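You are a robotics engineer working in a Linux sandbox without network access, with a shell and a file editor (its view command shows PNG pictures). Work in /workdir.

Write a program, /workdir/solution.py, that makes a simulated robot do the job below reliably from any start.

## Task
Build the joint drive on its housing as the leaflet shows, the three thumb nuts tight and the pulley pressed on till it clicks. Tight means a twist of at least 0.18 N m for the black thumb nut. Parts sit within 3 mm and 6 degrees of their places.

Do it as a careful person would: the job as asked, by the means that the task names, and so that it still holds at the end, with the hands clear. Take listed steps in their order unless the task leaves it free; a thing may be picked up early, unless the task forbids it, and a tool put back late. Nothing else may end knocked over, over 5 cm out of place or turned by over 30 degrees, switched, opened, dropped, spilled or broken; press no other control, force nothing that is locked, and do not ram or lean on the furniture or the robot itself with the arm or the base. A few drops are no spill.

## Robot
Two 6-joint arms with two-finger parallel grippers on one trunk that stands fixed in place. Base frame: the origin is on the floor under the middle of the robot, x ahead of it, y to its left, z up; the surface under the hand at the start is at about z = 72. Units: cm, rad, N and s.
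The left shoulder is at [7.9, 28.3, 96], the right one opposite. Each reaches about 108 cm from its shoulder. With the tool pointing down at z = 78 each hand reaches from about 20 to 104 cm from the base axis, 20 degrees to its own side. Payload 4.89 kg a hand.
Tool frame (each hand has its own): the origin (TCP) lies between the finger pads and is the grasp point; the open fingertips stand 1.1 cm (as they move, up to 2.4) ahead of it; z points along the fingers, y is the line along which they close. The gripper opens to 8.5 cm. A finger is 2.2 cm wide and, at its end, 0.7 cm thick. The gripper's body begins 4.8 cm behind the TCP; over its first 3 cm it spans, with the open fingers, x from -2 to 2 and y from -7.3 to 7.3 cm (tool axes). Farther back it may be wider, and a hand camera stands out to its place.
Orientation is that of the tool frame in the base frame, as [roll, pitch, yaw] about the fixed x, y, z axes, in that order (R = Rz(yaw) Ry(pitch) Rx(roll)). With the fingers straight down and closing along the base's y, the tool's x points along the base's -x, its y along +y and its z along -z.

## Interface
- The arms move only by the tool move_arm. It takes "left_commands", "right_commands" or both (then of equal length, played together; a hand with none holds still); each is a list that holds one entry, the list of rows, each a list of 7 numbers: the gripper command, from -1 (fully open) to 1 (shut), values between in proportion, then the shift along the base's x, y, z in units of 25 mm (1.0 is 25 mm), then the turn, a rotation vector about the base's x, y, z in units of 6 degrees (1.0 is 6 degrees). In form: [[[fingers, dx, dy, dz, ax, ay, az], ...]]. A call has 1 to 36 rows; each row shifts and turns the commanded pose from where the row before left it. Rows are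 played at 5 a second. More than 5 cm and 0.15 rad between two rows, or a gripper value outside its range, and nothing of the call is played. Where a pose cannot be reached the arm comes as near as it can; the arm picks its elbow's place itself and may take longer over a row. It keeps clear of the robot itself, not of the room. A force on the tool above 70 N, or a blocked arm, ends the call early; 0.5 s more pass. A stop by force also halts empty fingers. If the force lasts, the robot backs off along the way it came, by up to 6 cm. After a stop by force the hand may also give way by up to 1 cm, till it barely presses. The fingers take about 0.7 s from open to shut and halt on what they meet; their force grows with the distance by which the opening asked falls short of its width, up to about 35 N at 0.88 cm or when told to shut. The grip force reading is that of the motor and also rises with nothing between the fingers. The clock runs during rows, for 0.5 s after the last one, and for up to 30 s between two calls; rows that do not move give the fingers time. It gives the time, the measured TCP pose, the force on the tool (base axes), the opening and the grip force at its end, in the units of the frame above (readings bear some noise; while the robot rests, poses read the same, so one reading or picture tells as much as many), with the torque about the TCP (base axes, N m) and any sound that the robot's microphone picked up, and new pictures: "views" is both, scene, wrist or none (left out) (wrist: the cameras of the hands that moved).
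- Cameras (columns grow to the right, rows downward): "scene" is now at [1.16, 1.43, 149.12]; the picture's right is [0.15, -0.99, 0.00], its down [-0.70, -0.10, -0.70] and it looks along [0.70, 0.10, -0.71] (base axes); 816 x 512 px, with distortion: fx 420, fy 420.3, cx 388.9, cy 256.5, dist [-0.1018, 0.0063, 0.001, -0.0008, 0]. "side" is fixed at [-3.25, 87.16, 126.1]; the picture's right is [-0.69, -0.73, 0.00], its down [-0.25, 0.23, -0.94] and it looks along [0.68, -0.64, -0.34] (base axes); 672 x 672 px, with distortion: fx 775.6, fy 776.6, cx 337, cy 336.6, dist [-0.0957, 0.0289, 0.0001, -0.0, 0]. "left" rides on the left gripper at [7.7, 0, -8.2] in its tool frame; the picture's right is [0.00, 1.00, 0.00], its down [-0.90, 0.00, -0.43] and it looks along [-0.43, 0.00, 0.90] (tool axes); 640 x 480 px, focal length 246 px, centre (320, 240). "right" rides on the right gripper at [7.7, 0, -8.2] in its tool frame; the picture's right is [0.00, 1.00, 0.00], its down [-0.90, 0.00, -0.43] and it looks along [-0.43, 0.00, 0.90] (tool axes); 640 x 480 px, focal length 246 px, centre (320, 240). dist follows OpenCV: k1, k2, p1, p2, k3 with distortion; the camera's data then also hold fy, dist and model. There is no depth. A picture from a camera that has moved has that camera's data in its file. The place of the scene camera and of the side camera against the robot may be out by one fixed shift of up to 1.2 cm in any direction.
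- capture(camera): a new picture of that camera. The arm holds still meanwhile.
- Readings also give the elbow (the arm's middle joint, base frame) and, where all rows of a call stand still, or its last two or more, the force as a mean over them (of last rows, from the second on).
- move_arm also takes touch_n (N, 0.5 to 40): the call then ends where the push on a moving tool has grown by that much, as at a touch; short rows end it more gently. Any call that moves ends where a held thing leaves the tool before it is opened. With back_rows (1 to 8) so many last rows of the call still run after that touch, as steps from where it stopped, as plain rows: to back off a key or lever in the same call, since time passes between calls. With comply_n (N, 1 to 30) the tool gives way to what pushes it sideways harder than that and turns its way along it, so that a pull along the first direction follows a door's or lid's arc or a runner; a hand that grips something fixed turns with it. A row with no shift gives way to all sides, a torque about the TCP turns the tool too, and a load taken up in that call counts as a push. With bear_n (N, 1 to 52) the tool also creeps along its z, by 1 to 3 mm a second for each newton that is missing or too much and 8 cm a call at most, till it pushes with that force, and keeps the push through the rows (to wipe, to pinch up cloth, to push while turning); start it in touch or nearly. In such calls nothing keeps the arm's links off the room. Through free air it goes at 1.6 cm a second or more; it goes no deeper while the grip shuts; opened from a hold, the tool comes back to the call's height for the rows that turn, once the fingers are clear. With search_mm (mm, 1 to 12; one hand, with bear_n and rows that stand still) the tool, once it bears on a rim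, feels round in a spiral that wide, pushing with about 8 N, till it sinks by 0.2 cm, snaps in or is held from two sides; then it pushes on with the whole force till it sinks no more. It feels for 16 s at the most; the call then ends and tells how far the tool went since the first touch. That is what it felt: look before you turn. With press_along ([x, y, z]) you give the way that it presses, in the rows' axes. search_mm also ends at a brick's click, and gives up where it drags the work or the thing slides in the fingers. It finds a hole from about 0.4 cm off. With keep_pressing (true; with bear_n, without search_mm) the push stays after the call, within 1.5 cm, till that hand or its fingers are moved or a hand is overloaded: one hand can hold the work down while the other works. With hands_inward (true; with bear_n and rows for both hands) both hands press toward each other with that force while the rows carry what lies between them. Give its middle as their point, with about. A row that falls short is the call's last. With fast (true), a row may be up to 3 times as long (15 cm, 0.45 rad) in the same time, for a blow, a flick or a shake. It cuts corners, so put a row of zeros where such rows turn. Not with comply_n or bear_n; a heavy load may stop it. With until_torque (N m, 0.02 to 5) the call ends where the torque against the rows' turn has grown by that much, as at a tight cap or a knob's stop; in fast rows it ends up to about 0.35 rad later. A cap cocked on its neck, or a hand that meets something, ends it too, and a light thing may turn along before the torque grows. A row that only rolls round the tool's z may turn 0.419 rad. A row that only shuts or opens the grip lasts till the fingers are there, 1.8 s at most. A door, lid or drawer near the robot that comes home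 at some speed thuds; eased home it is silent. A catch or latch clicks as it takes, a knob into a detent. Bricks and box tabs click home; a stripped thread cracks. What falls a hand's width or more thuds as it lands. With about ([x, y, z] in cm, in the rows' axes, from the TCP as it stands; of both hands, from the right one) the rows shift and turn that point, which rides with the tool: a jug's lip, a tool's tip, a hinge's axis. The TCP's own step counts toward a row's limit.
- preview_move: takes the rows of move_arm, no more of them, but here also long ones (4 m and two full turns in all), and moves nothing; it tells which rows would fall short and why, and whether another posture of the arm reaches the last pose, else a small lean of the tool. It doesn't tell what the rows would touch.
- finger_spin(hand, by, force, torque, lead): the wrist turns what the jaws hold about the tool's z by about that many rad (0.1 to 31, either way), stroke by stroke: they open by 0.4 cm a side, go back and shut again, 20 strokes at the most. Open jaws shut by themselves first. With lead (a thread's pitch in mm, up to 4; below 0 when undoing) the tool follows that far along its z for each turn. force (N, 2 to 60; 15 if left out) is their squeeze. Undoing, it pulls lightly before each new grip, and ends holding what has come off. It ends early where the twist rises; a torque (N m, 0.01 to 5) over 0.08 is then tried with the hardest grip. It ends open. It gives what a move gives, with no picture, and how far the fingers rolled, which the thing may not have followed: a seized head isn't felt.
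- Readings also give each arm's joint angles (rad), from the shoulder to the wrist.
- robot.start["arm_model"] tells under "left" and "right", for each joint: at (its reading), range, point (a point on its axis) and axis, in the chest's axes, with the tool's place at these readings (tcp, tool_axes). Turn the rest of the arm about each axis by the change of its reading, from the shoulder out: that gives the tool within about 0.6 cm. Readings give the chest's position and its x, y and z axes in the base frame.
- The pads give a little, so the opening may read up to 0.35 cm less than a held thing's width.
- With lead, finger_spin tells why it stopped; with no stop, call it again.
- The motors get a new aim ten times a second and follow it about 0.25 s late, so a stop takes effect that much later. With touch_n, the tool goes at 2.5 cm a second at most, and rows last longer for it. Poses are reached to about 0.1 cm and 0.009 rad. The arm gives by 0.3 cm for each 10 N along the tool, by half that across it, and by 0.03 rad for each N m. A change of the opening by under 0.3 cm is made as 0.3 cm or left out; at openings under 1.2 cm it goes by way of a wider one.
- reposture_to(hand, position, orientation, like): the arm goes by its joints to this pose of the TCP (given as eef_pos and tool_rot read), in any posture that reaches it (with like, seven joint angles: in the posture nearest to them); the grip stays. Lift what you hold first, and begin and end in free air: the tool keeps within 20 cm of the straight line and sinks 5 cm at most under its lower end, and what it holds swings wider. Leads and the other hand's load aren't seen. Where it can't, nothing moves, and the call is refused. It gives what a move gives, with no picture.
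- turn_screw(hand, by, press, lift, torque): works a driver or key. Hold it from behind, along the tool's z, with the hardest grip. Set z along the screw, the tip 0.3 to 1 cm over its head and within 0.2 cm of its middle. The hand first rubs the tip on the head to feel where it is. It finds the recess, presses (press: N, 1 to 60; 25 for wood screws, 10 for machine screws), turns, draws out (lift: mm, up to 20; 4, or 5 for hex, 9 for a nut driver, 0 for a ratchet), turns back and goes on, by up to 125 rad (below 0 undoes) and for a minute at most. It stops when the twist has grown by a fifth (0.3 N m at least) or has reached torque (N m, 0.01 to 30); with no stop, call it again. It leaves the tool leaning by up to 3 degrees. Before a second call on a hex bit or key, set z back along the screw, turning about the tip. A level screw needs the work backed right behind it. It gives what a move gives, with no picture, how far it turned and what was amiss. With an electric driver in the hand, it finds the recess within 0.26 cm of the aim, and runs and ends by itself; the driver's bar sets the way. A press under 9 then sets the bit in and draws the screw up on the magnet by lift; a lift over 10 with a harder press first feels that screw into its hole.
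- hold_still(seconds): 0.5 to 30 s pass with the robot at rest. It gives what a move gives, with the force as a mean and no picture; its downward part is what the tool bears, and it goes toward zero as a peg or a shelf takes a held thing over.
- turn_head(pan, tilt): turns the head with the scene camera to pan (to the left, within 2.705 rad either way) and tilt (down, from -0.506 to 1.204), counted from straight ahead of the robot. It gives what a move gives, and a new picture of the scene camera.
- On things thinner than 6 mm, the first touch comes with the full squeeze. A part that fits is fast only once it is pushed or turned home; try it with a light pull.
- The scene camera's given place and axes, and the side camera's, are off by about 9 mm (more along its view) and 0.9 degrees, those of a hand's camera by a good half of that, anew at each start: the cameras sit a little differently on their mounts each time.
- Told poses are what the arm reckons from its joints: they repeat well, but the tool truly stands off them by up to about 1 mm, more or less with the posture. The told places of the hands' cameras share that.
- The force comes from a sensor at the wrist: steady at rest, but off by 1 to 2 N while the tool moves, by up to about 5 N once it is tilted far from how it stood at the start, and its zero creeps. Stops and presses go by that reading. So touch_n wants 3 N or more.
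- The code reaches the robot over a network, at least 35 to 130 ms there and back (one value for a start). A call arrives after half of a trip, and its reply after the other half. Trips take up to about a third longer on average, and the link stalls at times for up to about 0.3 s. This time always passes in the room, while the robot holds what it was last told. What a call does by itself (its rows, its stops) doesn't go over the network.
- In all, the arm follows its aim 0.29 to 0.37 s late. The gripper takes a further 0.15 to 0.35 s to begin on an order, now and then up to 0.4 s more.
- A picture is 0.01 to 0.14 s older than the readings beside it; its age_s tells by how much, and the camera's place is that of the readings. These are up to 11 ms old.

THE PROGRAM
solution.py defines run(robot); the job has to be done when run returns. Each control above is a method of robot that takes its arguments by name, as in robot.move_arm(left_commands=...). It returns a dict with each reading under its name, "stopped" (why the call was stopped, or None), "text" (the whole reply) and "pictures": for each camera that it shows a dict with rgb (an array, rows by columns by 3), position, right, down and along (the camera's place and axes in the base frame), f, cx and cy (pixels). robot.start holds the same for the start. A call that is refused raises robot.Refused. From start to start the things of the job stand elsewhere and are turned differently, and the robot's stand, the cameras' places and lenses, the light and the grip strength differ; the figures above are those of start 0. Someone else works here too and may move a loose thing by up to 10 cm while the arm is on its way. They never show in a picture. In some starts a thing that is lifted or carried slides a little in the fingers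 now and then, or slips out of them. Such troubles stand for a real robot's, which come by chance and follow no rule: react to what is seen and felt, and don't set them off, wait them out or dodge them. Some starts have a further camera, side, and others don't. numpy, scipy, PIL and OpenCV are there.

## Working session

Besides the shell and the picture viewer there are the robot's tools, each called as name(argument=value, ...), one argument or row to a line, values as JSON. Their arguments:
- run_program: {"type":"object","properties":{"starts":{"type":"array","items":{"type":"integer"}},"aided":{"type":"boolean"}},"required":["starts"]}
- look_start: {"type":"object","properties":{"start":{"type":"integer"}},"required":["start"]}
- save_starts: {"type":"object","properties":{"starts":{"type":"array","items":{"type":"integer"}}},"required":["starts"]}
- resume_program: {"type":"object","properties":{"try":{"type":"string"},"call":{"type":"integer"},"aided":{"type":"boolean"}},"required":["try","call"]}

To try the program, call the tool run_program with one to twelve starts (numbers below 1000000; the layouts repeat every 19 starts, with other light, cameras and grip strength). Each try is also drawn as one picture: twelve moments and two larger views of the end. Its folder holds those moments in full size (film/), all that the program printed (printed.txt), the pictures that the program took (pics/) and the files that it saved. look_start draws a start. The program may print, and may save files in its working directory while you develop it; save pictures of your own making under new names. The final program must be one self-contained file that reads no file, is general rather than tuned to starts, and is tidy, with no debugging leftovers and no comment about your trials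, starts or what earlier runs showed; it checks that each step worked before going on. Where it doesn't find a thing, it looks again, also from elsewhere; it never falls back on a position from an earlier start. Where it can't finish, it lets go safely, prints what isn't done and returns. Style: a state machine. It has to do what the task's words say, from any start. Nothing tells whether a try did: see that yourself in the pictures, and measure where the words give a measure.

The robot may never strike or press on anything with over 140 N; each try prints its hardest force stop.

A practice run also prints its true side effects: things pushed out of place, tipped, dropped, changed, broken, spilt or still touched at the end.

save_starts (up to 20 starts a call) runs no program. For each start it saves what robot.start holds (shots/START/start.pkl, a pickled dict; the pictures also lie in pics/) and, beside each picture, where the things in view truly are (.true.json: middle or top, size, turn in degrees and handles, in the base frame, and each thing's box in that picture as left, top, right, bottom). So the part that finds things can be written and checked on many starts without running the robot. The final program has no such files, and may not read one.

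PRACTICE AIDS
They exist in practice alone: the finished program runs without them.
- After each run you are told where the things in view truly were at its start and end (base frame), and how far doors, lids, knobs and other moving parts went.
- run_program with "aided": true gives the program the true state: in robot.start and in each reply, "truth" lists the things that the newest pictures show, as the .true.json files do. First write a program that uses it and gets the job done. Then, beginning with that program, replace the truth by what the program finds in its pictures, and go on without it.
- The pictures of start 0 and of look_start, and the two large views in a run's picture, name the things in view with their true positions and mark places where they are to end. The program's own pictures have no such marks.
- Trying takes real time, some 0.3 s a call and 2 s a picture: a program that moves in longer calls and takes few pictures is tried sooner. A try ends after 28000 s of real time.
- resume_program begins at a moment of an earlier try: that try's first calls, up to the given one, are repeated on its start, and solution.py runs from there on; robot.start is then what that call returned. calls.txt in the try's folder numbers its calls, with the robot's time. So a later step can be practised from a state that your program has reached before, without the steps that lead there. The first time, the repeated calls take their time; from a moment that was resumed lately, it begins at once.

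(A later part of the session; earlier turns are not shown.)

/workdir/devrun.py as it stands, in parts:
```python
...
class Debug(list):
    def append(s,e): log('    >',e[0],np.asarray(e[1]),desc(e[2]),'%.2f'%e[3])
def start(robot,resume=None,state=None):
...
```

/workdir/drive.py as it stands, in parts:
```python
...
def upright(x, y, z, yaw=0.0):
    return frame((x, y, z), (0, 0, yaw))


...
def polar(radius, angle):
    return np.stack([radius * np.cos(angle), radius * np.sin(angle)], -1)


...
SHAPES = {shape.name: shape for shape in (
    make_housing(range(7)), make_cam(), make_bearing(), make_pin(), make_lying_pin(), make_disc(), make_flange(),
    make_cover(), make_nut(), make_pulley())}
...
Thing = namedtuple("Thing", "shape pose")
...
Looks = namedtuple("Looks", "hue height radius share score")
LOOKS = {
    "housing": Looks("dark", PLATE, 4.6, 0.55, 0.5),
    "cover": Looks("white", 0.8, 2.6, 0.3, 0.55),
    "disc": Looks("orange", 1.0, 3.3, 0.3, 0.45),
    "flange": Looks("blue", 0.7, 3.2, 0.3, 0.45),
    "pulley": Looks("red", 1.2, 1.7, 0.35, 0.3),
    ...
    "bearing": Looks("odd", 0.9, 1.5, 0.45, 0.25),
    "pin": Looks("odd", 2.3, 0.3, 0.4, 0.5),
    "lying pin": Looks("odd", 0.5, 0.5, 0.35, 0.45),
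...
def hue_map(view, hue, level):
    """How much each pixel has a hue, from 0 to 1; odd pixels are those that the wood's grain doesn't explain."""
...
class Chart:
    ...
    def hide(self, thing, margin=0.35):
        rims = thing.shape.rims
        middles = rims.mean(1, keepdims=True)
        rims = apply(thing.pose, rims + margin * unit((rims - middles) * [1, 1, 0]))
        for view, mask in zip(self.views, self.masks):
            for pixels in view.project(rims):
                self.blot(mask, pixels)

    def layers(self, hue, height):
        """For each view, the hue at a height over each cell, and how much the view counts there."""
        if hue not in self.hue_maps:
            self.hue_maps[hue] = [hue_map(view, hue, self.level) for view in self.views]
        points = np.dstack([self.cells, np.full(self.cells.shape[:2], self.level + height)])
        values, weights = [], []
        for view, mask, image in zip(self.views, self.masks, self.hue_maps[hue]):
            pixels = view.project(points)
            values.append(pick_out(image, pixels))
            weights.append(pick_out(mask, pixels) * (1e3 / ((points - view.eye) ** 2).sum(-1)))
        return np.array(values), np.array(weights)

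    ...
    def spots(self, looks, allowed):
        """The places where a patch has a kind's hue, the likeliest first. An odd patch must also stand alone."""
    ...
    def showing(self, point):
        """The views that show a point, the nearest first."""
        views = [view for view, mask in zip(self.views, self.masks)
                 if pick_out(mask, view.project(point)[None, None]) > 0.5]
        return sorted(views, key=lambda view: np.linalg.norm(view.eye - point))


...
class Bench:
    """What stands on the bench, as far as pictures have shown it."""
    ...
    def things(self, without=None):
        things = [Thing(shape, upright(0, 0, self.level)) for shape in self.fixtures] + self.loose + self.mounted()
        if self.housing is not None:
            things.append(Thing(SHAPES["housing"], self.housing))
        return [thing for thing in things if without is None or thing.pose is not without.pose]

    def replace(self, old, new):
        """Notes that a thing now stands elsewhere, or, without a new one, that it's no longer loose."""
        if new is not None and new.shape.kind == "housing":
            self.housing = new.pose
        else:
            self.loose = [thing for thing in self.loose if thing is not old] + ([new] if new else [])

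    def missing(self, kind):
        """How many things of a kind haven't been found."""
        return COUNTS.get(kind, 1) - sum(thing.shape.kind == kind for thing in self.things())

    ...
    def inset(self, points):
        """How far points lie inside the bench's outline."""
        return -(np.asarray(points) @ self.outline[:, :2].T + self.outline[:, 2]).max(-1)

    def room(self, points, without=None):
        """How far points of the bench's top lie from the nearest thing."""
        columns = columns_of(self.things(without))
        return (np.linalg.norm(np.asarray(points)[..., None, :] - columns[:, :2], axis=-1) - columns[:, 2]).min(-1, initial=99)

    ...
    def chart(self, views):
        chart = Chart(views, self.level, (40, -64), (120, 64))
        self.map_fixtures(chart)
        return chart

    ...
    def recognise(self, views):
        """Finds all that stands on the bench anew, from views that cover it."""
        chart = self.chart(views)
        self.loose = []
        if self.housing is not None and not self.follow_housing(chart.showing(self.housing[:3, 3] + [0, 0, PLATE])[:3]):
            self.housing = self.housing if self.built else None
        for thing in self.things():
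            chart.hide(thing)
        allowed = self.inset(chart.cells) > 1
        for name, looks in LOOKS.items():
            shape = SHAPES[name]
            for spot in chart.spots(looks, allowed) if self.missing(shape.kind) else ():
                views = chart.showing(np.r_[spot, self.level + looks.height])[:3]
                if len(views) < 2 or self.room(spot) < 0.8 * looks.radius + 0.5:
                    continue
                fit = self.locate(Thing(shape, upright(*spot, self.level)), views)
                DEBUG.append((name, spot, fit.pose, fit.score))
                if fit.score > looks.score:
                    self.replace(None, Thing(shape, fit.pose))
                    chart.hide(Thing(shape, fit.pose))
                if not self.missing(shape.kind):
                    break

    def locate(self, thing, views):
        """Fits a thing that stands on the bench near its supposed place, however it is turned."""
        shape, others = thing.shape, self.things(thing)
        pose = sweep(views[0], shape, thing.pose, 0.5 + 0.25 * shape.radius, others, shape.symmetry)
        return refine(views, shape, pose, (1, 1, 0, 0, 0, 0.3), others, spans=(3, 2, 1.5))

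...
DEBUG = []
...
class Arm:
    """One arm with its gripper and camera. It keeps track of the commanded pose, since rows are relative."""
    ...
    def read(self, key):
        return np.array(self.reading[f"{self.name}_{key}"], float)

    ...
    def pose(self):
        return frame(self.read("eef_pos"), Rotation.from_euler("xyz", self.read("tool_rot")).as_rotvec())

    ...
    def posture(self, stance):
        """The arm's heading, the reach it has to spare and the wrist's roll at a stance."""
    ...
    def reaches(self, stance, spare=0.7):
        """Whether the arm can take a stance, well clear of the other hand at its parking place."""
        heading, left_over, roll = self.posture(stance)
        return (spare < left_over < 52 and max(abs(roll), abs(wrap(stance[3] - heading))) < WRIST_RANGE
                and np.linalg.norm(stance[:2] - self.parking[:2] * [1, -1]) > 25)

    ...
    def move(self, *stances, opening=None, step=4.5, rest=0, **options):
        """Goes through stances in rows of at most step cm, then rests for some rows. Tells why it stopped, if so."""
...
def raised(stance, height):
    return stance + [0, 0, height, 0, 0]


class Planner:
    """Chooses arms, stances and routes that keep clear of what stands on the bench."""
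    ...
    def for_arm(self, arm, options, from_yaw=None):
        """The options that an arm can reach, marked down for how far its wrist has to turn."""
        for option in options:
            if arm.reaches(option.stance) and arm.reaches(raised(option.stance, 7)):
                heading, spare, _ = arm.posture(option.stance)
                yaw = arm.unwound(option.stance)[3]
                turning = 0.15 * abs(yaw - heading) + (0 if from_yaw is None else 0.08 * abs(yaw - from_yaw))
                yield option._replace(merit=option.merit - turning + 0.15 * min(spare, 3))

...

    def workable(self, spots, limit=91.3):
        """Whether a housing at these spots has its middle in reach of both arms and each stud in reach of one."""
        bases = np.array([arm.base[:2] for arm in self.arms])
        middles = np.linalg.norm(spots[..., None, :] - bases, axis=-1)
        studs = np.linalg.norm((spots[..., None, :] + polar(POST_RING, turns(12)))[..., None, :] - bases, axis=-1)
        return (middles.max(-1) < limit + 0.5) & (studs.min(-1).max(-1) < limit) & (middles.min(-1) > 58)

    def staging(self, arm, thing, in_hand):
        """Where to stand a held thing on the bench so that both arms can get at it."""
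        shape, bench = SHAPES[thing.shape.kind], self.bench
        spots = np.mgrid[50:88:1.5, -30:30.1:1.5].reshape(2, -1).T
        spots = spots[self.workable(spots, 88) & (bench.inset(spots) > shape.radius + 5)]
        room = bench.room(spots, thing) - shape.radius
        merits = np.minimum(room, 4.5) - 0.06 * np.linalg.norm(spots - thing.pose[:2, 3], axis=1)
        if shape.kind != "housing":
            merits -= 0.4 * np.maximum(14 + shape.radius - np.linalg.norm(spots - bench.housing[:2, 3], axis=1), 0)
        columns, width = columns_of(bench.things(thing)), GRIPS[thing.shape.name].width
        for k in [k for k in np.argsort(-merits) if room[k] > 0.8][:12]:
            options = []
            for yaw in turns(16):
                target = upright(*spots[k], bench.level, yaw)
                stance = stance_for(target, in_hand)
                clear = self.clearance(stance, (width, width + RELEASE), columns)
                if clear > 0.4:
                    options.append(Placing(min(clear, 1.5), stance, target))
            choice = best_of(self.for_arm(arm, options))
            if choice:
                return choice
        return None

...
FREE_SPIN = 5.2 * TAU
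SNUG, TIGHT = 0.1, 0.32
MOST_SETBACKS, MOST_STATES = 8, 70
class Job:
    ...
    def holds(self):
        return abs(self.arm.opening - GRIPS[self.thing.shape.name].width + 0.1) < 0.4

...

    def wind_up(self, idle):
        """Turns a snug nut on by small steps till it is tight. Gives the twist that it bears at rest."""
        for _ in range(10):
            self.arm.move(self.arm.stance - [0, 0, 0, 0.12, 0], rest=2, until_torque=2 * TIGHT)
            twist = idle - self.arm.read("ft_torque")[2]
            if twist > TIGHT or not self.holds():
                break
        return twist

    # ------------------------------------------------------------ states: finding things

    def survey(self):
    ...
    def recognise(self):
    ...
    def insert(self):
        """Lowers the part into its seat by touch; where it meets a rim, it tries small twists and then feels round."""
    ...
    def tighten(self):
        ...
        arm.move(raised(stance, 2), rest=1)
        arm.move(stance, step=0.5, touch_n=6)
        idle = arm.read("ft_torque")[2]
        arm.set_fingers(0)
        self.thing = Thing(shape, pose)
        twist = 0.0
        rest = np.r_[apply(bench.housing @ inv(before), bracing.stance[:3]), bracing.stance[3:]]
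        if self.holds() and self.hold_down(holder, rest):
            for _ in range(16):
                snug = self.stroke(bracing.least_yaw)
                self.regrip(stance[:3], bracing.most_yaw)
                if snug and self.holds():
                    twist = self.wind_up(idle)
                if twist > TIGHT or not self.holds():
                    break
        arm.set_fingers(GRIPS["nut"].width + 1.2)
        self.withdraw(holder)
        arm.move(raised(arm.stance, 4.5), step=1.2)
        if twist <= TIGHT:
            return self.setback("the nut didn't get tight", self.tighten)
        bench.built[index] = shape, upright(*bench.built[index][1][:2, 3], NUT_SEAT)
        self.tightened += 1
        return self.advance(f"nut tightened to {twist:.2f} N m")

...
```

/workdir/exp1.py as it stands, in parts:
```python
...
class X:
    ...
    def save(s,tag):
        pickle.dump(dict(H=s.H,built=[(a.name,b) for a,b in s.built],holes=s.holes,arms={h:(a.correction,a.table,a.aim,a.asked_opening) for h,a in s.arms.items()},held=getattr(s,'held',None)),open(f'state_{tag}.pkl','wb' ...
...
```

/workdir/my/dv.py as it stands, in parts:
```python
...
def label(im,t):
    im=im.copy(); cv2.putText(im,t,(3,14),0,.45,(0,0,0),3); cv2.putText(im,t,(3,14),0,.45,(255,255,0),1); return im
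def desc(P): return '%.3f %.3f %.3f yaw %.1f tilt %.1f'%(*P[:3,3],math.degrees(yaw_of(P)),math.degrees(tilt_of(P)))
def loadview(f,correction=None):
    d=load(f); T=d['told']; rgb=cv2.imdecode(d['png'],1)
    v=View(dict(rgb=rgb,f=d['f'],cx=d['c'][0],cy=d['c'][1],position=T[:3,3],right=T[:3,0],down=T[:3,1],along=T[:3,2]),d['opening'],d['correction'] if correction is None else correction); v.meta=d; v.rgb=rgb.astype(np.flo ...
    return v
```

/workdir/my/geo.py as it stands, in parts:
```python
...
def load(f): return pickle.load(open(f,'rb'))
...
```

```bash
cd /workdir; for s in 13 8; do grep -m9 "until_torque': 0.64" runs/021_start$s/log.txt | sed 's/.*yaw/yaw/' | cut -c1-70; echo; done; n=$(grep -n "after call 303" runs/021_start16/log.txt | head -1 | cut -d: -f1); tail -n +$n runs/021_start16/log.txt | head -48 | cut -c1-160 | sed 's/stopped in row/ROW/; s/(left hand)//; s/(right hand)//'
```

```text
yaw 154.9 F [0.1, -3.8, -0.3] T 0.1 w 2.41 
yaw 148.1 F [0.2, -3.5, -0.5] T 0.13 w 2.41 
yaw 141.2 F [-2.1, -3.1, -0.4] T 0.22 w 2.41 
yaw 134.5 F [-0.1, -3.2, -0.2] T 0.24 w 2.41 
yaw 127.9 F [0.1, -2.8, -0.5] T 0.38 w 2.41 
yaw 121.2 F [-1.8, -2.9, -0.6] T 0.4 w 2.45 
yaw 114.3 F [-0.5, -3.3, -0.5] T 0.37 w 2.48 
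yaw 107.2 F [-2.7, -3.4, -0.4] T 0.31 w 2.55 
yaw 100.4 F [-3.7, -3.3, -0.6] T 0.18 w 2.58 

yaw 130.2 F [0.8, -1.1, 1.6] T 0.13 w 2.42 
yaw 123.5 F [1.5, 0.0, 1.6] T 0.2 w 2.42 
yaw 116.9 F [-1.7, -2.8, 1.9] T 0.25 w 2.42 
yaw 109.9 F [-2.0, -1.5, 1.9] T 0.31 w 2.42 
yaw 103.2 F [-0.3, -1.3, 2.1] T 0.42 w 2.46 
yaw 96.3 F [-1.8, -2.7, 1.9] T 0.43 w 2.46 
yaw 89.4 F [-2.6, -0.3, 3.2] T 0.47 w 2.54 
yaw 82.6 F [-2.3, -0.6, 1.1] T 0.33 w 2.57 
yaw 75.6 F [-2.9, 0.1, -0.5] T 0.27 w 2.61 

== choose (after call 303) real 1425 at 13:05 nut
== look (after call 303) real 1425 at 13:05 nut
  #304 t596.2 r n7  [69.4, -11.22, 79.18] yaw 15.0 F [0.4, 0.9, -0.3] T -0.03 w 8.51 
    0305_look_nut.vw tool-eef [-0.05  0.   -0.05] aim-eef [ 0.02 -0.01  0.12]
    > top nut [ 61.99 -13.21] 62.05 -13.33 72.11 y3.5 1.00
== pick (after call 305) real 1429 at 13:05 nut
  #306 t598.7 r n6  [62.03, -13.31, 77.61] yaw 26.1 F [-0.1, -0.5, 0.0] T 0.0 w 4.19 
  #307 t600.4 r n5 {'touch_n': 6} [62.05, -13.31, 75.29] yaw 26.1 F [0.3, -0.5, -0.1] T 0.01 w 4.19 
  #308 t602.0 r n1  [62.05, -13.31, 75.3] yaw 26.1 F [0.0, -0.5, 0.3] T 0.02 w 2.39 
    0309_pick_nut.vw tool-eef [-0.   -0.01 -0.03] aim-eef [ 0.   -0.01  0.05]
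    > held nut [0.01 0.   3.22] -0.02 -0.03 3.21 y-158.6 0.87
== set_down (after call 309) real 1435 at 13:05 nut
  #310 t603.6 r n4  [62.01, -13.48, 76.48] yaw 21.3 F [0.4, -0.3, -0.9] T 0.01 w 2.39 
  #311 t605.9 r n9 {'touch_n': 5} [61.99, -13.47, 75.31] yaw 21.4 F [0.2, -0.3, 0.3] T 0.02 w 2.39 ROW 9 : TOUCH
  #312 t607.2 r n1  [61.99, -13.47, 75.31] yaw 21.4 F [0.0, -0.3, -0.2] T 0.02 w 3.2 
  #313 t608.7 r n4  [62.0, -13.46, 77.88] yaw 21.4 F [-0.4, -0.1, -0.4] T -0.02 w 3.2 
== choose (after call 313) real 1444 at 13:05 nut
== look (after call 313) real 1444 at 13:05 nut
  #314 t611.1 r n6  [69.45, -11.55, 79.32] yaw 14.9 F [0.2, 0.1, -0.4] T 0.0 w 8.51 
    0315_look_nut.vw tool-eef [-0.02  0.03 -0.05] aim-eef [-0.   -0.    0.01]
    > top nut [ 62.  -13.5] 62.01 -13.51 72.11 y-0.9 1.00
== pick (after call 315) real 1448 at 13:05 nut
  #316 t613.8 r n6  [61.99, -13.51, 77.68] yaw 21.6 F [0.0, 0.0, -0.1] T 0.0 w 4.19 
  #317 t615.5 r n5 {'touch_n': 6} [61.98, -13.49, 75.35] yaw 21.6 F [0.1, -0.6, -0.3] T -0.01 w 4.19 
  #318 t617.6 r n1  [61.97, -13.49, 75.35] yaw 21.6 F [0.2, -0.5, -0.2] T -0.01 w 2.39 
    0319_pick_nut.vw tool-eef [-0.01 -0.01 -0.06] aim-eef [ 0.03 -0.01  0.02]
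    > held nut [-0.02  0.    3.3 ] -0.05 -0.03 3.30 y-157.9 0.88
== set_down (after call 319) real 1454 at 13:05 nut
  #320 t619.3 r n4  [61.97, -13.49, 76.65] yaw 22.1 F [-0.3, -0.2, -0.5] T -0.01 w 2.39 
  #321 t621.8 r n10 {'touch_n': 5} [61.97, -13.48, 75.38] yaw 22.1 F [0.4, -0.3, 0.4] T 0.01 w 2.39 ROW 10 : TOUCH
  #322 t623.1 r n1  [61.97, -13.48, 75.38] yaw 22.1 F [0.2, -0.3, -0.1] T 0.02 w 3.2 
  #323 t624.6 r n4  [61.95, -13.48, 77.94] yaw 22.1 F [0.5, -0.6, -1.0] T -0.01 w 3.2 
== choose (after call 323) real 1463 at 13:05 nut
== look (after call 323) real 1464 at 13:05 nut
  #324 t627.7 r n6  [69.45, -11.5, 79.35] yaw 14.6 F [-0.2, 0.0, -0.3] T -0.01 w 8.51 
    0325_look_nut.vw tool-eef [-0.01  0.02 -0.03] aim-eef [-0.   -0.04 -0.01]
    > top nut [ 62.  -13.5] 62.00 -13.53 72.11 y0.0 1.00
== pick (after call 325) real 1468 at 13:05 nut
  #326 t630.2 r n6  [61.98, -13.52, 77.69] yaw 22.6 F [0.4, -0.1, -0.1] T 0.0 w 4.25 
  #327 t632.0 r n5 {'touch_n': 6} [62.02, -13.52, 75.34] yaw 22.6 F [0.4, -0.5, -0.3] T 0.01 w 4.25 
  #328 t633.5 r n1  [62.01, -13.52, 75.34] yaw 22.6 F [0.5, -0.5, -0.1] T 0.0 w 2.39 
    0329_pick_nut.vw tool-eef [ 0.02  0.01 -0.04] aim-eef [-0.01 -0.01  0.02]
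    > held nut [0.01 0.   3.27] -0.00 -0.03 3.27 y-158.2 0.87
== set_down (after call 329) real 1472 at 13:05 nut
  #330 t635.1 r n4  [61.99, -13.41, 76.58] yaw 22.1 F [0.4, -0.5, -1.1] T 0.02 w 2.39 
  #331 t637.7 r n10 {'touch_n': 5} [61.99, -13.47, 75.35] yaw 21.6 F [0.9, -0.1, -0.1] T 0.0 w 2.39 ROW 10 : TOUCH
  #332 t639.0 r n1  [61.98, -13.46, 75.34] yaw 21.6 F [0.7, 0.1, -0.4] T 0.01 w 3.2 
  #333 t640.5 r n4  [61.97, -13.49, 77.93] yaw 21.6 F [0.5, -0.4, -1.0] T -0.01 w 3.2 
```

```bash
cd /workdir; for s in 6 16 13 8; do echo "--- $s"; grep "> insert\|> search" runs/021_start$s/log.txt | awk '{print $2=="search"?"S":"", $3,$4,$NF}' | tr '\n' ';' | sed 's/\[0\.\]//g; s/  / /g'; echo; grep -B1 "has slid" runs/021_start$s/log.txt | head -4|cut -c1-150; done; grep "^==\|PRINT\|> pin\|> lying\|> top" runs/021_start13/log.txt | sed -n '/bearing mounted/,/disc mounted/p' | grep -v "== \(carry\|align\|insert\|release\|pick\|choose\)" | cut -c1-100 | head -90
```

```text
--- 6
 cam 0.05; bearing 0.04; pin 0.05; pin 0.08; pin 0.06; pin 0.08; pin 0.06; pin -0.07; pin -0.05; disc -0.06; flange -0.03; cover 0.01; nut -0.04; nut -0.12; nut -0.08;
--- 16
 cam 0.07; bearing 0.12; pin 0.07; pin 0.10; pin 0.08; pin 0.07; pin 0.10; pin 0.93; pin 0.92;S pin [0] 0.13; pin -0.12; disc -0.07; flange -0.09; cover 0.05; nut -0.12; nut -0.21;
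--- 13
 cam 0.03; bearing -0.06; pin 0.07; pin 0.05; pin 0.03; pin 0.02; pin 0.07; pin 0.04; pin 0.05; disc 0.04; flange -0.02; cover -0.03; nut 0.01; nut -0.10; nut -0.06;
    > held cam [ 0.05 -0.02  2.51] 0.21 -0.01 2.51 y-1.5 0.71
PRINT setback: the cam has slid in the fingers
--- 8
 cam -0.01; bearing -0.05; pin -0.09; pin -0.04; pin 0.04; pin 0.02; pin 0.08; pin -0.03; pin -0.03; disc -0.01; flange -0.05; cover -0.05; nut -0.05; nut -0.09; nut -0.04;
    > held pin [-0.02  0.05  3.87] 0.15 0.06 3.87 y-179.9 1.00
PRINT setback: the pin has slid in the fingers
PRINT bearing mounted
== look (after call 73) real 158 at 12:43 pin
    > top pin [86.98  9.1 ] 87.00 8.99 72.06 y0.0 1.00
PRINT pin mounted
== look (after call 87) real 198 at 12:44 pin
    > top pin [90.85 37.97] 91.00 37.90 72.06 y0.0 1.00
PRINT pin mounted
== look (after call 100) real 229 at 12:45 pin
    > top pin [68.47 18.83] 68.44 18.76 72.06 y0.0 1.00
PRINT pin mounted
== look (after call 113) real 260 at 12:45 pin
    > top pin [62.53 20.04] 62.61 19.91 72.06 y0.0 0.95
PRINT pin mounted
== look (after call 126) real 289 at 12:46 pin
    > top pin [64.83 12.29] 64.84 12.26 72.06 y0.0 0.90
PRINT pin mounted
== look (after call 139) real 323 at 12:46 pin
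    > top pin [60.54  8.55] 60.50 8.44 72.06 y0.0 1.00
PRINT pin mounted
PRINT setback: no pin was found that can be taken
== survey (after call 152) real 353 at 12:47 lying pin
== recognise (after call 169) real 384 at 12:47 lying pin
    > pin [100.8  27. ] 100.85 26.90 72.06 y0.0 0.37
    > pin [100.6  21.2] 101.32 20.58 72.06 y0.0 0.33
    > pin [100.6  25. ] 100.82 25.59 72.06 y0.0 0.31
    > pin [100.6  19. ] 101.38 19.21 72.06 y0.0 0.38
    > pin [100.8  16. ] 101.54 15.74 72.06 y0.0 0.27
    > pin [100.6  23. ] 101.25 22.35 72.06 y0.0 0.28
    > pin [101.   12.4] 101.28 12.51 72.06 y0.0 0.28
    > pin [100.8  14.4] 101.48 14.58 72.06 y0.0 0.26
    > pin [74.4 14.8] 74.89 13.86 72.06 y0.0 0.19
    > pin [83.  10.6] 82.02 9.82 72.06 y0.0 0.38
    > pin [101.   10.8] 101.28 10.02 72.06 y0.0 0.36
    > pin [101.   17.6] 101.55 16.87 72.06 y0.0 0.38
    > pin [101.2  -4.8] 101.87 -4.50 72.06 y0.0 0.39
    > pin [101.    6.8] 101.55 6.53 72.06 y0.0 0.34
    > lying pin [102.4  27.6] 103.42 28.66 72.06 y91.2 0.55
PRINT setback: no pin was found that can be taken
== survey (after call 169) real 386 at 12:47 lying pin
== recognise (after call 186) real 420 at 12:48 lying pin
    > pin [100.8  26.6] 101.59 26.14 72.06 y0.0 0.36
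    > pin [83.4  9.8] 83.34 9.30 72.06 y0.0 0.33
    > pin [101.   18.2] 101.88 18.16 72.06 y0.0 0.48
    > pin [101.4   4.8] 101.71 4.14 72.06 y0.0 0.24
    > pin [101.4   0.8] 101.72 1.12 72.06 y0.0 0.27
    > pin [101.2  16.6] 101.33 16.82 72.06 y0.0 0.28
    > pin [101.4   6.4] 101.53 6.84 72.06 y0.0 0.24
    > pin [101.   22.8] 101.64 22.18 72.06 y0.0 0.24
    > pin [101.4   2.4] 101.75 1.91 72.06 y0.0 0.27
    > pin [101.  25.] 101.63 25.10 72.06 y0.0 0.41
    > pin [101.  20.] 101.72 19.31 72.06 y0.0 0.34
    > pin [101.2  14.4] 101.85 14.82 72.06 y0.0 0.45
    > pin [101.4  -0.8] 101.68 -0.55 72.06 y0.0 0.40
    > pin [101.6  -4.6] 101.72 -4.06 72.06 y0.0 0.41
    > pin [101.4   8. ] 102.10 8.18 72.06 y0.0 0.52
== look (after call 186) real 423 at 12:48 pin
    > top pin [102.1    8.18] 101.41 7.59 72.06 y0.0 0.24
PRINT setback: the pin isn't where it was
== survey (after call 188) real 429 at 12:48 pin
== recognise (after call 205) real 462 at 12:48 pin
    > pin [101.   25.4] 101.25 25.70 72.06 y0.0 0.35
    > pin [101.2  27.6] 101.25 28.22 72.06 y0.0 0.30
    > pin [101.2  20.2] 101.48 20.52 72.06 y0.0 0.34
    > pin [101.   23.4] 101.48 22.98 72.06 y0.0 0.35
    > pin [101.4  12.4] 101.70 12.39 72.06 y0.0 0.31
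    > pin [101.2  16.4] 101.57 15.56 72.06 y0.0 0.30
    > pin [101.4  14. ] 101.66 13.46 72.06 y0.0 0.38
    > pin [101.4  10. ] 101.79 9.16 72.06 y0.0 0.34
    > pin [101.4   2. ] 101.89 1.91 72.06 y0.0 0.29
    > pin [101.2  18. ] 101.45 17.71 72.06 y0.0 0.35
    > pin [101.6  -5.8] 102.20 -6.01 72.06 y0.0 0.29
    > pin [101.4   8.4] 101.93 7.47 72.06 y0.0 0.33
    > pin [101.4   3.6] 101.91 3.20 72.06 y0.0 0.34
    > pin [101.6  -7.4] 102.31 -8.36 72.06 y0.0 0.33
    > lying pin [83.6  9.6] 83.05 9.05 72.06 y120.7 0.20
    > lying pin [102.4  25.6] 103.40 25.65 72.06 y91.2 0.37
    > lying pin [102.6  19.2] 103.67 18.55 72.06 y89.8 0.50
PRINT setback: no pin was found that can be taken
== survey (after call 205) real 464 at 12:48 lying pin
== recognise (after call 222) real 496 at 12:49 lying pin
    > pin [101.2  21.6] 101.39 21.91 72.06 y0.0 0.26
    > pin [101.4  13.2] 101.65 13.66 72.06 y0.0 0.27
    > pin [101.2  26.4] 101.45 26.29 72.06 y0.0 0.21
    > pin [101.4  15.8] 101.85 15.99 72.06 y0.0 0.30
    > pin [101.6   2.4] 102.04 2.35 72.06 y0.0 0.26
    > pin [101.2  18.6] 101.89 17.82 72.06 y0.0 0.29
    > pin [101.6   9.2] 101.68 9.58 72.06 y0.0 0.31
    > pin [101.2  23.2] 101.32 23.71 72.06 y0.0 0.32
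    > pin [101.4  11.6] 101.65 11.43 72.06 y0.0 0.31
    > pin [101.8  -1.6] 102.12 -2.16 72.06 y0.0 0.25
```

```bash
cd /workdir; cat > my/r1.py <<'E'
from dv import *
import drive
run=sys.argv[1]; lo,hi=int(sys.argv[2]),int(sys.argv[3])
fs=[f for f in sorted(glob.glob(f'runs/{run}/*_survey_*.vw')) if lo<=int(os.path.basename(f)[:4])<=hi]
last=load(sorted(glob.glob(f'runs/{run}/*_look_*.vw'))[0])
cor={}
for f in sorted(glob.glob(f'runs/{run}/*_look_*.vw')):
    d=load(f); cor[d['arm']]=d['correction']
    if len(cor)==2: break
V=[loadview(f,cor.get(load(f)['arm'])) for f in fs]
b=Bench(); m=V[0].meta if V[0].meta['H'] is not None else last
b.level=m['level']; b.housing=m['H']; b.built=[(SHAPES[n],p) for n,p in (m['built'] if m is not last else [])]
t=time.time(); b.recognise(V); print('%.1fs'%(time.time()-t))
for e in drive.DEBUG[-int(sys.argv[4]):]: print(e[0],np.round(e[1],1),desc(e[2]),'%.2f'%e[3])
ch=b.chart(V)
for t in b.things(): ch.hide(t)
ims=[]
for v,mk in zip(V,ch.masks):
    im=v.rgb.copy(); im[mk<.5]=im[mk<.5]*.6+np.array([0,0,100]); ims.append(label(np.clip(im,0,255).astype(np.uint8),os.path.basename(v.file)))
from PIL import Image
W=np.vstack([np.hstack(ims[i:i+2]) for i in range(0,len(ims),2)][int(sys.argv[5]):int(sys.argv[6])])
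Image.fromarray(W).save('my/r1.png')
E
python3 my/r1.py 021_start13 0 20 14 0 2; python3 - <<'E'
import sys; sys.path.insert(0,'/workdir'); sys.path.insert(0,'/workdir/my')
from dv import *
class R: start=pickle.load(open(glob.glob('/workdir/shots/*/start.pkl')[0],'rb'))
a=Arm(R,'left')
for z in (74,78,81,84,86,88,90,92,95,100):
    print(z,[max(r for r in np.arange(80,100,.1) if a.posture(np.r_[a.base[:2]+polar(r,-.4),z,-.4,0])[1]>sp).round(1) for sp in (0,.4,.7)],end='; ')
E
```

```text
3.1s
pin [101.4  20.2] 101.293 20.888 72.058 yaw 0.0 tilt 0.0 0.33
pin [101.6   9.2] 101.663 9.220 72.058 yaw 0.0 tilt 0.0 0.27
pin [101.4  13.2] 101.609 13.224 72.058 yaw 0.0 tilt 0.0 0.25
pin [101.2  26.2] 101.584 26.810 72.058 yaw 0.0 tilt 0.0 0.22
pin [101.6   2.4] 102.460 2.161 72.058 yaw 0.0 tilt 0.0 0.40
pin [101.6  11.6] 101.676 10.911 72.058 yaw 0.0 tilt 0.0 0.28
pin [101.4  24.2] 101.307 24.235 72.058 yaw 0.0 tilt 0.0 0.26
pin [101.6   5.2] 101.765 5.417 72.058 yaw 0.0 tilt 0.0 0.32
pin [101.4  22.6] 101.954 22.697 72.058 yaw 0.0 tilt 0.0 0.44
pin [101.6  -0.4] 102.456 -0.068 72.058 yaw 0.0 tilt 0.0 0.46
pin [101.8  -5.8] 102.180 -5.411 72.058 yaw 0.0 tilt 0.0 0.21
pin [101.8  -8.2] 102.064 -8.013 72.058 yaw 0.0 tilt 0.0 0.40
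lying pin [83.6  9.4] 83.134 8.589 72.058 yaw 118.4 tilt 0.0 0.29
lying pin [102.6  20. ] 103.521 20.319 72.058 yaw 91.8 tilt 0.0 0.67
74 [np.float64(92.6), np.float64(92.2), np.float64(91.9)]; 78 [np.float64(92.4), np.float64(92.0), np.float64(91.7)]; 81 [np.float64(92.1), np.float64(91.7), np.float64(91.4)]; 84 [np.float64(91.7), np.float64(91.3), np.float64(91.0)]; 86 [np.float64(91.4), np.float64(91.0), np.float64(90.7)]; 88 [np.float64(91.0), np.float64(90.6), np.float64(90.3)]; 90 [np.float64(90.6), np.float64(90.2), np.float64(89.9)]; 92 [np.float64(90.1), np.float64(89.7), np.float64(89.4)]; 95 [np.float64(89.3), np.float64(88.9), np.float64(88.6)]; 100 [np.float64(87.6), np.float64(87.2), np.float64(86.9)]; 
```

View /workdir/my/r1.png

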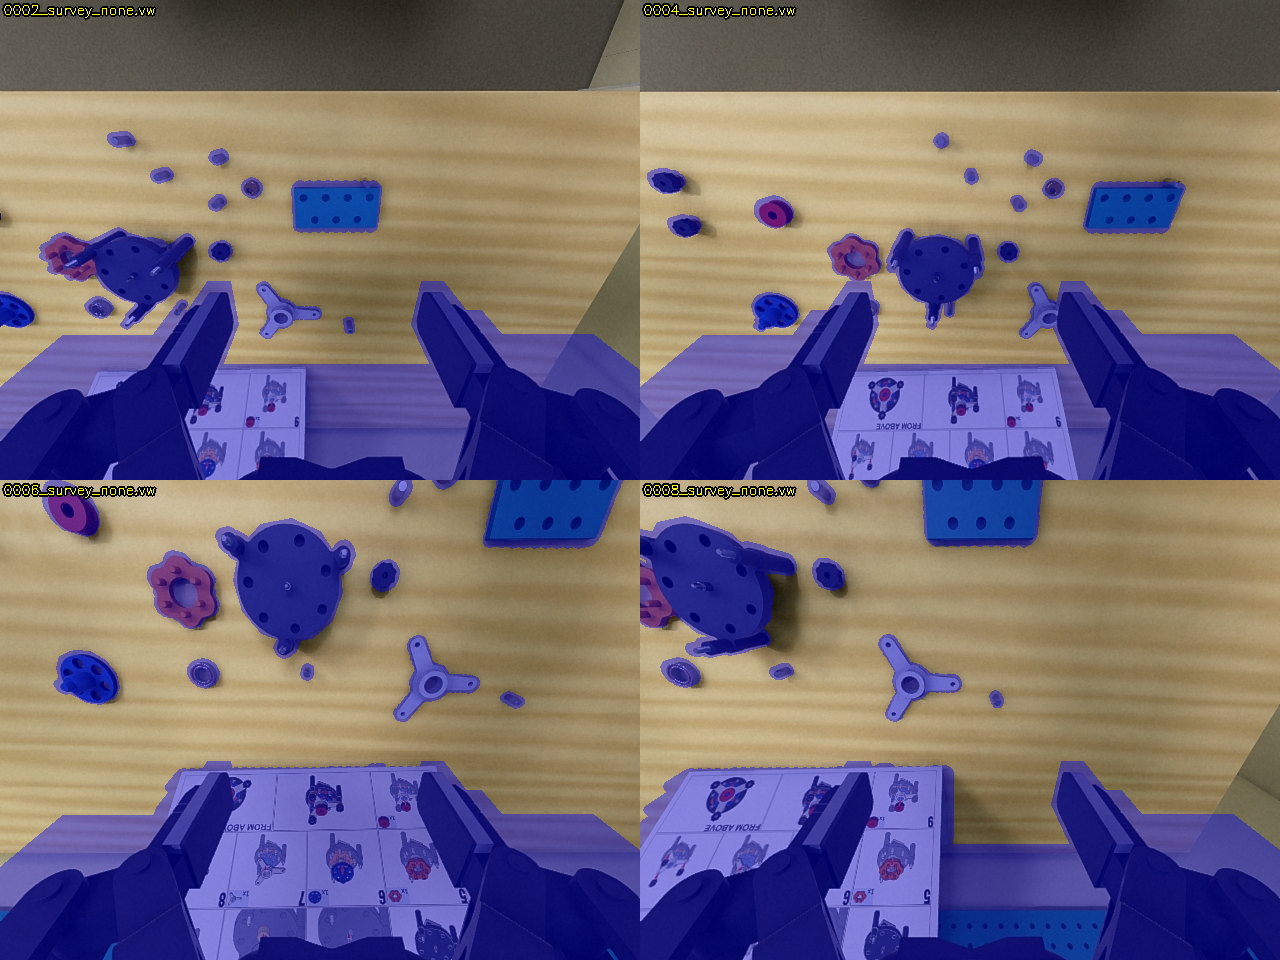

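```bash
cd /workdir; python3 - <<'E'
import sys; sys.path.insert(0,'/workdir'); sys.path.insert(0,'/workdir/my')
from dv import *
L=load('my/layouts.pkl'); print(type(L), list(L)[:3] if isinstance(L,dict) else len(L))
x=L[0] if not isinstance(L,dict) else L[list(L)[0]]
print(str(x)[:700])
E
for s in 6 16 13 8; do grep "^    > \(pin\|nut\|cam\|bearing\|pulley\|disc\|flange\|cover\) \[" runs/021_start$s/log.txt | head -17 | awk '{printf "%s %s; ",$2,$NF}'; echo; done; cat my/v3.py | head -40; ls shots | tr '\n' ' '
```

```text
<class 'dict'> [0, 1, 2]
[{'name': 'drive housing', 'centre': [80.3, 8.4, 76.6], 'size': [11.7, 11.7, 9.2], 'yaw': 123.0, 'tilt': 0, 'foot_top_z': [72.0, 81.2], 'box': [303, 343, 375, 421]}, {'name': 'brass cam', 'centre': [93.2, 16.6, 72.5], 'size': [2.0, 2.0, 1.0], 'yaw': 74.0, 'tilt': 0, 'foot_top_z': [72.0, 73.0], 'box': [245, 391, 256, 401]}, {'name': 'ball bearing', 'centre': [70.6, -30.3, 72.5], 'size': [3.2, 3.2, 1.0], 'yaw': -66.0, 'tilt': 0, 'foot_top_z': [72.0, 73.0], 'box': [516, 357, 534, 367]}, {'name': 'orange lobed disc', 'centre': [80.4, -9.9, 73.1], 'size': [6.9, 7.5, 2.2], 'yaw': 87.0, 'tilt': 0, 'foot_top_z': [72.0, 74.2], 'box': [393, 362, 434, 387]}, {'name': 'steel pin', 'centre': [97.7, 10.6,
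cover 0.85; disc 0.79; flange 0.79; pulley 0.76; nut 0.92; nut 0.97; nut 0.99; cam 0.84; bearing 0.58; pin 0.95; pin 0.87; pin 0.87; pin 0.38; pin 0.95; pin 1.00; pin 0.90; pin 0.21; 
cover 0.80; disc 0.78; flange 0.76; pulley 0.74; nut 0.89; nut 0.89; nut 0.96; cam 0.74; bearing 0.52; pin 0.87; pin 0.73; pin 0.79; pin 0.78; pin 0.92; pin 0.87; pin 0.75; cover 0.58; 
cover 0.78; disc 0.72; flange 0.72; pulley 0.61; nut 0.84; nut 0.77; nut 0.71; cam 0.73; bearing 0.53; pin 0.92; pin 0.74; pin 0.61; pin 0.76; pin 0.73; pin 0.70; pin 0.29; pin 0.35; 
cover 0.83; disc 0.89; flange 0.73; pulley 0.86; nut 0.95; nut 0.96; nut 1.00; cam 0.83; bearing 0.63; pin 0.81; pin 0.94; pin 0.89; pin 0.95; pin 0.83; pin 0.95; pin 0.88; 
from dv import *
cal=load('my/cal019.pkl'); ims=[]; errs={}
for d in cal:
    views=[loadview(f,cal[d][h][0] if len(sys.argv)<2 else None) for h in cal[d] for f in sorted(glob.glob(f'{d}/*survey_{h}*'))]
    T=load(d+'/things.pkl'); DEBUG.clear()
    t0=time.time(); b=Bench(); b.level=72.05; b.recognise(views)
    print(d,'%.1fs'%(time.time()-t0),{n:b.missing(n) for n in LOOKS if b.missing(n)})
    for n,spot,th,sc in DEBUG:
        c=[t for t in T if NAMES[t['name']]==n]; 
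        if n=='pulley' and not c: errs.setdefault(n,[]).append((0,sc,0)); continue
        t=min(c,key=lambda t:np.linalg.norm(t['centre'][:2]-th.pose[:2,3])); e=np.linalg.norm(t['centre'][:2]-th.pose[:2,3])
        if e>(2 if n in('cover','housing') else .5): print('   false',n,spot,th.pose[:2,3],'%.2f e%.2f'%(sc,e))
        else: errs.setdefault(n,[]).append((e,sc,math.degrees(wrap(yaw_of(th.pose)-math.radians(t['yaw']),th.shape.symmetry)) if th.shape.symmetry else 0))
    im=np.full((330,480,3),255,np.uint8); P=lambda p:(int(240-p[1]*3.8),int(330-(p[0]-40)*3.8))
    for th in b.things():
        for c in th.shape.columns: cv2.circle(im,P(apply(th.pose,[*c[:2],0])),int(c[2]*3.8),(int(c[4]*9),0,0),1)
    g=np.mgrid[40:120:2,-64:64:2].reshape(2,-1).T
    for p in g[b.inset(g)>0]: cv2.circle(im,P(p),0,(0,200,0))
    ims.append(im)
for n,e in errs.items():
    e=np.array(e); print(n,len(e),'err max %.2f'%e[:,0].max(),'score min %.2f med %.2f'%(e[:,1].min(),np.median(e[:,1])),'yaw',e[:,2].round(0) if n!='pin' else np.sort(e[:,1])[:8])
sheet(ims,4,'my/a.png')
0 1 10 11 12 13 14 15 16 17 18 2 3 4 5 6 7 8 9 
```

```bash
cd /workdir; cat > my/sub.py <<'E'
def sub(f,a,b,n=1):
    s=open(f).read(); assert s.count(a)>=1,(f,a); assert n==0 or s.count(a)==n,(f,a,s.count(a)); open(f,'w').write(s.replace(a,b))
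def between(f,a,b,new):
    s=open(f).read(); i=s.index(a); j=s.index(b,i) if b else len(s); open(f,'w').write(s[:i]+new+s[j:])
J='src/60_job.py'; B='src/35_bench.py'; P='src/50_plan.py'; A='src/40_arm.py'; S='src/20_shapes.py'; V='src/30_vision.py'
E
python3 - <<'E'
import sys; sys.path.insert(0,'my')
from sub import *
between(B,'        for thing in self.things():\n            chart.hide(thing)','    def locate(self','''        chart.hide_hue("teal")
        for thing in self.things():
            if thing.shape.name != "rack":
                chart.hide(thing, 1.3 if thing.shape.name == "leaflet" else 0.35)
        for name, looks in LOOKS.items():
            shape = SHAPES[name]
            for fit in self.candidates(chart, shape) if self.missing(shape.kind) else ():
                if self.missing(shape.kind) and self.room(fit.pose[:2, 3]) > 0.7 * looks.radius:
                    self.replace(None, Thing(shape, fit.pose))
                    chart.hide(Thing(shape, fit.pose))

    def candidates(self, chart, shape):
        """Fits of a shape at the free spots that have its hue, the best first."""
        looks, fits = LOOKS[shape.name], []
        for spot in chart.spots(looks, self.inset(chart.cells) > 1):
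            views = chart.showing(np.r_[spot, self.level + looks.height])[:3]
            if len(views) > 1 and self.room(spot) > 0.8 * looks.radius + 0.3:
                fits.append(self.locate(Thing(shape, upright(*spot, self.level)), views))
                DEBUG.append((shape.name, spot, *fits[-1]))
            sure = sum(fit.score > looks.score + 0.15 for fit in fits)
            if sure >= self.missing(shape.kind) or len(fits) >= 20:
                break
        return sorted((fit for fit in fits if fit.score > looks.score), key=lambda fit: -fit.score)

''')
sub(B,'''    def layers(self, hue, height):''','''    def hide_hue(self, hue):
        """Masks out what has a hue, and what that encloses."""
        for view, mask in zip(self.views, self.masks):
            patches = ndimage.binary_opening(hue_map(view, hue, self.level), iterations=2)
            mask[ndimage.binary_dilation(ndimage.binary_fill_holes(patches), iterations=3)] = 0

    def layers(self, hue, height):''')
sub(B,'"pin": Looks("odd", 2.3, 0.3, 0.4, 0.5)','"pin": Looks("odd", 2.3, 0.3, 0.4, 0.55)')
sub(P,'if arm.reaches(option.stance) and arm.reaches(raised(option.stance, 7)):','if arm.reaches(option.stance, 0.5) and arm.reaches(raised(option.stance, 4.5), 0.2):')
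sub(P,'def workable(self, spots, limit=91.3):','def workable(self, spots, limit=90.1):')
sub(P,'(middles.max(-1) < limit + 0.5)','(middles.max(-1) < limit + 1.5)')
sub(P,'self.workable(spots, 88)','self.workable(spots, 87)')
sub(J,'SNUG, TIGHT = 0.1, 0.32','SNUG, TIGHT, TIGHT_ENOUGH = 0.1, 0.3, 0.23')
between(J,'    def wind_up(self','    # -----','''    def wind_up(self, idle):
        """Turns a snug nut on by small steps till it is tight or pries the fingers open. Gives the twist that it bore."""
        arm, width, twist = self.arm, self.arm.opening, 0.0
        for _ in range(10):
            arm.move(arm.stance - [0, 0, 0, 0.11, 0], rest=2, until_torque=2 * TIGHT)
            twist = max(twist, arm.read("ft_torque")[2] - idle)
            if twist > TIGHT or abs(arm.opening - width) > 0.1:
                break
        return twist

''')
sub(J,'if twist > TIGHT or not self.holds():','if twist > TIGHT_ENOUGH or not self.holds():')
sub(J,'if twist <= TIGHT:','if twist <= TIGHT_ENOUGH:')
sub(J,'for _ in range(16):','for _ in range(10):')
E
./build.sh; python3 my/r1.py 021_start13 0 20 9 0 2
cat > my/r2.py <<'E'
from dv import *
import drive
for run in sys.argv[1:]:
    cor={}
    for f in sorted(glob.glob(f'runs/{run}/*_look_*.vw'))+sorted(glob.glob(f'runs/{run}/*_release_*.vw')):
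        d=load(f); cor[d['arm']]=d['correction']; lev=d['level']
        if len(cor)==2: break
    fs=sorted(glob.glob(f'runs/{run}/*_survey_*.vw'))[:40]
    for i in range(0,len(fs)-7,8):
        V=[loadview(f,cor.get(load(f)['arm'])) for f in fs[i:i+8]]; m=V[0].meta
        b=Bench(); b.level=lev; b.housing=m['H']; b.built=[(SHAPES[n],p) for n,p in m['built']]; drive.DEBUG.clear()
        t=time.time(); b.recognise(V); T=V[-1].meta['truth']
        print(run,os.path.basename(fs[i])[:4],'%.1fs'%(time.time()-t),'missing',{n:b.missing(n) for n in LOOKS if n!='lying pin' and b.missing(n)},'pins',[(e[0][0],*np.round(e[2][:2,3]).astype(int).tolist(),round(e[3],2)) for e in drive.DEBUG if 'pin' in e[0]][:12])
E
python3 my/r2.py 021_start13 021_start6 021_start16 021_start8 020_start11 | cut -c1-330
python3 - <<'E'
import sys; sys.path.insert(0,'/workdir'); sys.path.insert(0,'/workdir/my')
from dv import *
L=load('my/layouts.pkl')
class R: start=pickle.load(open(glob.glob('/workdir/shots/*/start.pkl')[0],'rb'))
p=Planner(Bench(),[Arm(R,'left'),Arm(R,'right')])
print([k for k in L for t in L[k] if 'housing' in t['name'] and not p.workable(np.array(t['centre'][:2]))])
E
```

```text
2.9s
bearing [87.4 -5. ] 87.394 -5.076 72.058 yaw 0.0 tilt 0.0 0.53
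pin [90.6 37.8] 90.855 37.970 72.058 yaw 0.0 tilt 0.0 0.92
pin [64.8 12.4] 64.831 12.290 72.058 yaw 0.0 tilt 0.0 0.74
pin [60.6  8.6] 60.537 8.547 72.058 yaw 0.0 tilt 0.0 0.61
pin [62.6 20. ] 62.525 20.044 72.058 yaw 0.0 tilt 0.0 0.76
pin [68.4 18.8] 68.471 18.835 72.058 yaw 0.0 tilt 0.0 0.73
pin [87.   9.2] 86.981 9.099 72.058 yaw 0.0 tilt 0.0 0.70
pin [65.4 38.6] 65.674 38.821 72.058 yaw 0.0 tilt 0.0 0.81
pin [81.8 11. ] 80.967 10.455 72.058 yaw 0.0 tilt 0.0 0.27
021_start13 0002 3.6s missing {} pins [('p', 91, 38, 0.92), ('p', 65, 12, 0.74), ('p', 61, 9, 0.61), ('p', 63, 20, 0.76), ('p', 68, 19, 0.73), ('p', 87, 9, 0.7), ('p', 66, 39, 0.81), ('p', 81, 10, 0.2)]
021_start13 0154 2.6s missing {} pins [('p', 75, 14, 0.19), ('p', 82, 10, 0.38), ('l', 72, -28, 0.47), ('l', 66, -27, 0.48), ('l', 71, -14, 0.46), ('l', 77, 19, 0.45), ('l', 84, 9, 0.28), ('l', 77, 18, 0.57), ('l', 90, 29, 0.69)]
021_start13 0171 3.6s missing {'pin': 1} pins [('p', 66, 38, 0.46), ('p', 83, 9, 0.33), ('p', 66, 30, 0.46), ('p', 66, 32, 0.4), ('l', 72, -27, 0.34), ('l', 70, -14, 0.57), ('l', 77, 19, 0.46), ('l', 84, 9, 0.22), ('l', 80, -4, 0.6), ('l', 91, 28, 0.4), ('l', 75, -4, 0.18), ('l', 77, -2, 0.85)]
021_start13 0190 2.4s missing {} pins [('l', 72, -28, 0.41), ('l', 71, -13, 0.5), ('l', 83, 9, 0.2), ('l', 90, 29, 0.66)]
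021_start13 0207 2.1s missing {} pins [('p', 66, 39, 0.79)]
021_start6 0002 3.4s missing {} pins [('p', 61, -4, 0.95), ('p', 62, 21, 0.87), ('p', 87, 11, 0.87), ('p', 83, 6, 0.38), ('p', 74, 34, 0.95), ('p', 77, 5, 1.0), ('p', 74, 8, 0.9), ('p', 84, -23, 0.35), ('p', 88, -13, 0.0), ('p', 97, 10, 0.2), ('p', 97, 9, 0.19), ('p', 97, 12, 0.25)]
021_start6 0153 2.1s missing {} pins [('p', 83, 5, 0.98)]
021_start16 0002 3.0s missing {} pins [('p', 60, 7, 0.87), ('p', 78, 18, 0.73), ('p', 79, -15, 0.79), ('p', 71, -5, 0.78), ('p', 94, 8, 0.92), ('p', 72, 10, 0.87), ('p', 66, -2, 0.75)]
021_start16 0197 1.7s missing {} pins []
021_start8 0002 2.9s missing {} pins [('p', 82, 30, 0.81), ('p', 85, 19, 0.94), ('p', 90, 17, 0.89), ('p', 78, 14, 0.95), ('p', 94, 32, 0.83), ('p', 95, 21, 0.95), ('p', 75, 17, 0.88)]
020_start11 0002 3.0s missing {} pins [('p', 83, 42, 0.83), ('p', 59, 25, 0.86), ('p', 69, 43, 1.0), ('p', 60, 13, 0.86), ('p', 81, 8, 0.92), ('p', 53, 29, 0.95), ('p', 77, 16, 0.3), ('p', 70, 30, 0.95)]
020_start11 0071 2.2s missing {} pins [('p', 83, 42, 0.89), ('p', 60, 13, 0.83), ('p', 53, 29, 0.88), ('p', 59, 25, 0.93), ('p', 69, 43, 0.98), ('p', 81, 8, 0.9), ('p', 70, 30, 0.89)]
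020_start11 0490 1.3s missing {} pins []
020_start11 0512 1.8s missing {} pins []
020_start11 0532 1.3s missing {} pins []
[6, 8, 12, 14, 16]
```

```bash
cd /workdir; python3 my/r1.py 021_start13 153 170 12 0 2; python3 - <<'E'
from PIL import Image
im=Image.open('/workdir/my/r1.png'); print(im.size)
E
```

```text
2.7s
nut [ 65.4 -27.4] 65.494 -27.369 72.058 yaw 14.5 tilt 0.0 0.75
nut [76. 18.] 75.882 18.053 72.058 yaw 20.1 tilt 0.0 0.90
nut [ 71.8 -28. ] 71.832 -27.991 72.058 yaw 30.7 tilt 0.0 0.84
pin [74.4 14.8] 74.892 13.864 72.058 yaw 0.0 tilt 0.0 0.19
pin [83.  10.6] 82.018 9.822 72.058 yaw 0.0 tilt 0.0 0.38
lying pin [ 73.  -26.4] 71.874 -27.835 72.058 yaw 36.2 tilt 0.0 0.47
lying pin [ 66.8 -26. ] 65.927 -26.963 72.058 yaw 2.3 tilt 0.0 0.48
lying pin [ 71.4 -12.8] 71.328 -13.581 72.058 yaw 152.1 tilt 0.0 0.46
lying pin [76.8 19.8] 77.456 18.599 72.058 yaw 109.8 tilt 0.0 0.45
lying pin [83.4 10. ] 83.671 9.174 72.058 yaw 99.4 tilt 0.0 0.28
lying pin [77.8 18.2] 77.241 18.398 72.058 yaw 87.4 tilt 0.0 0.57
lying pin [90.6 28.6] 90.488 28.504 72.058 yaw 102.6 tilt 0.0 0.69
(1280, 960)
```

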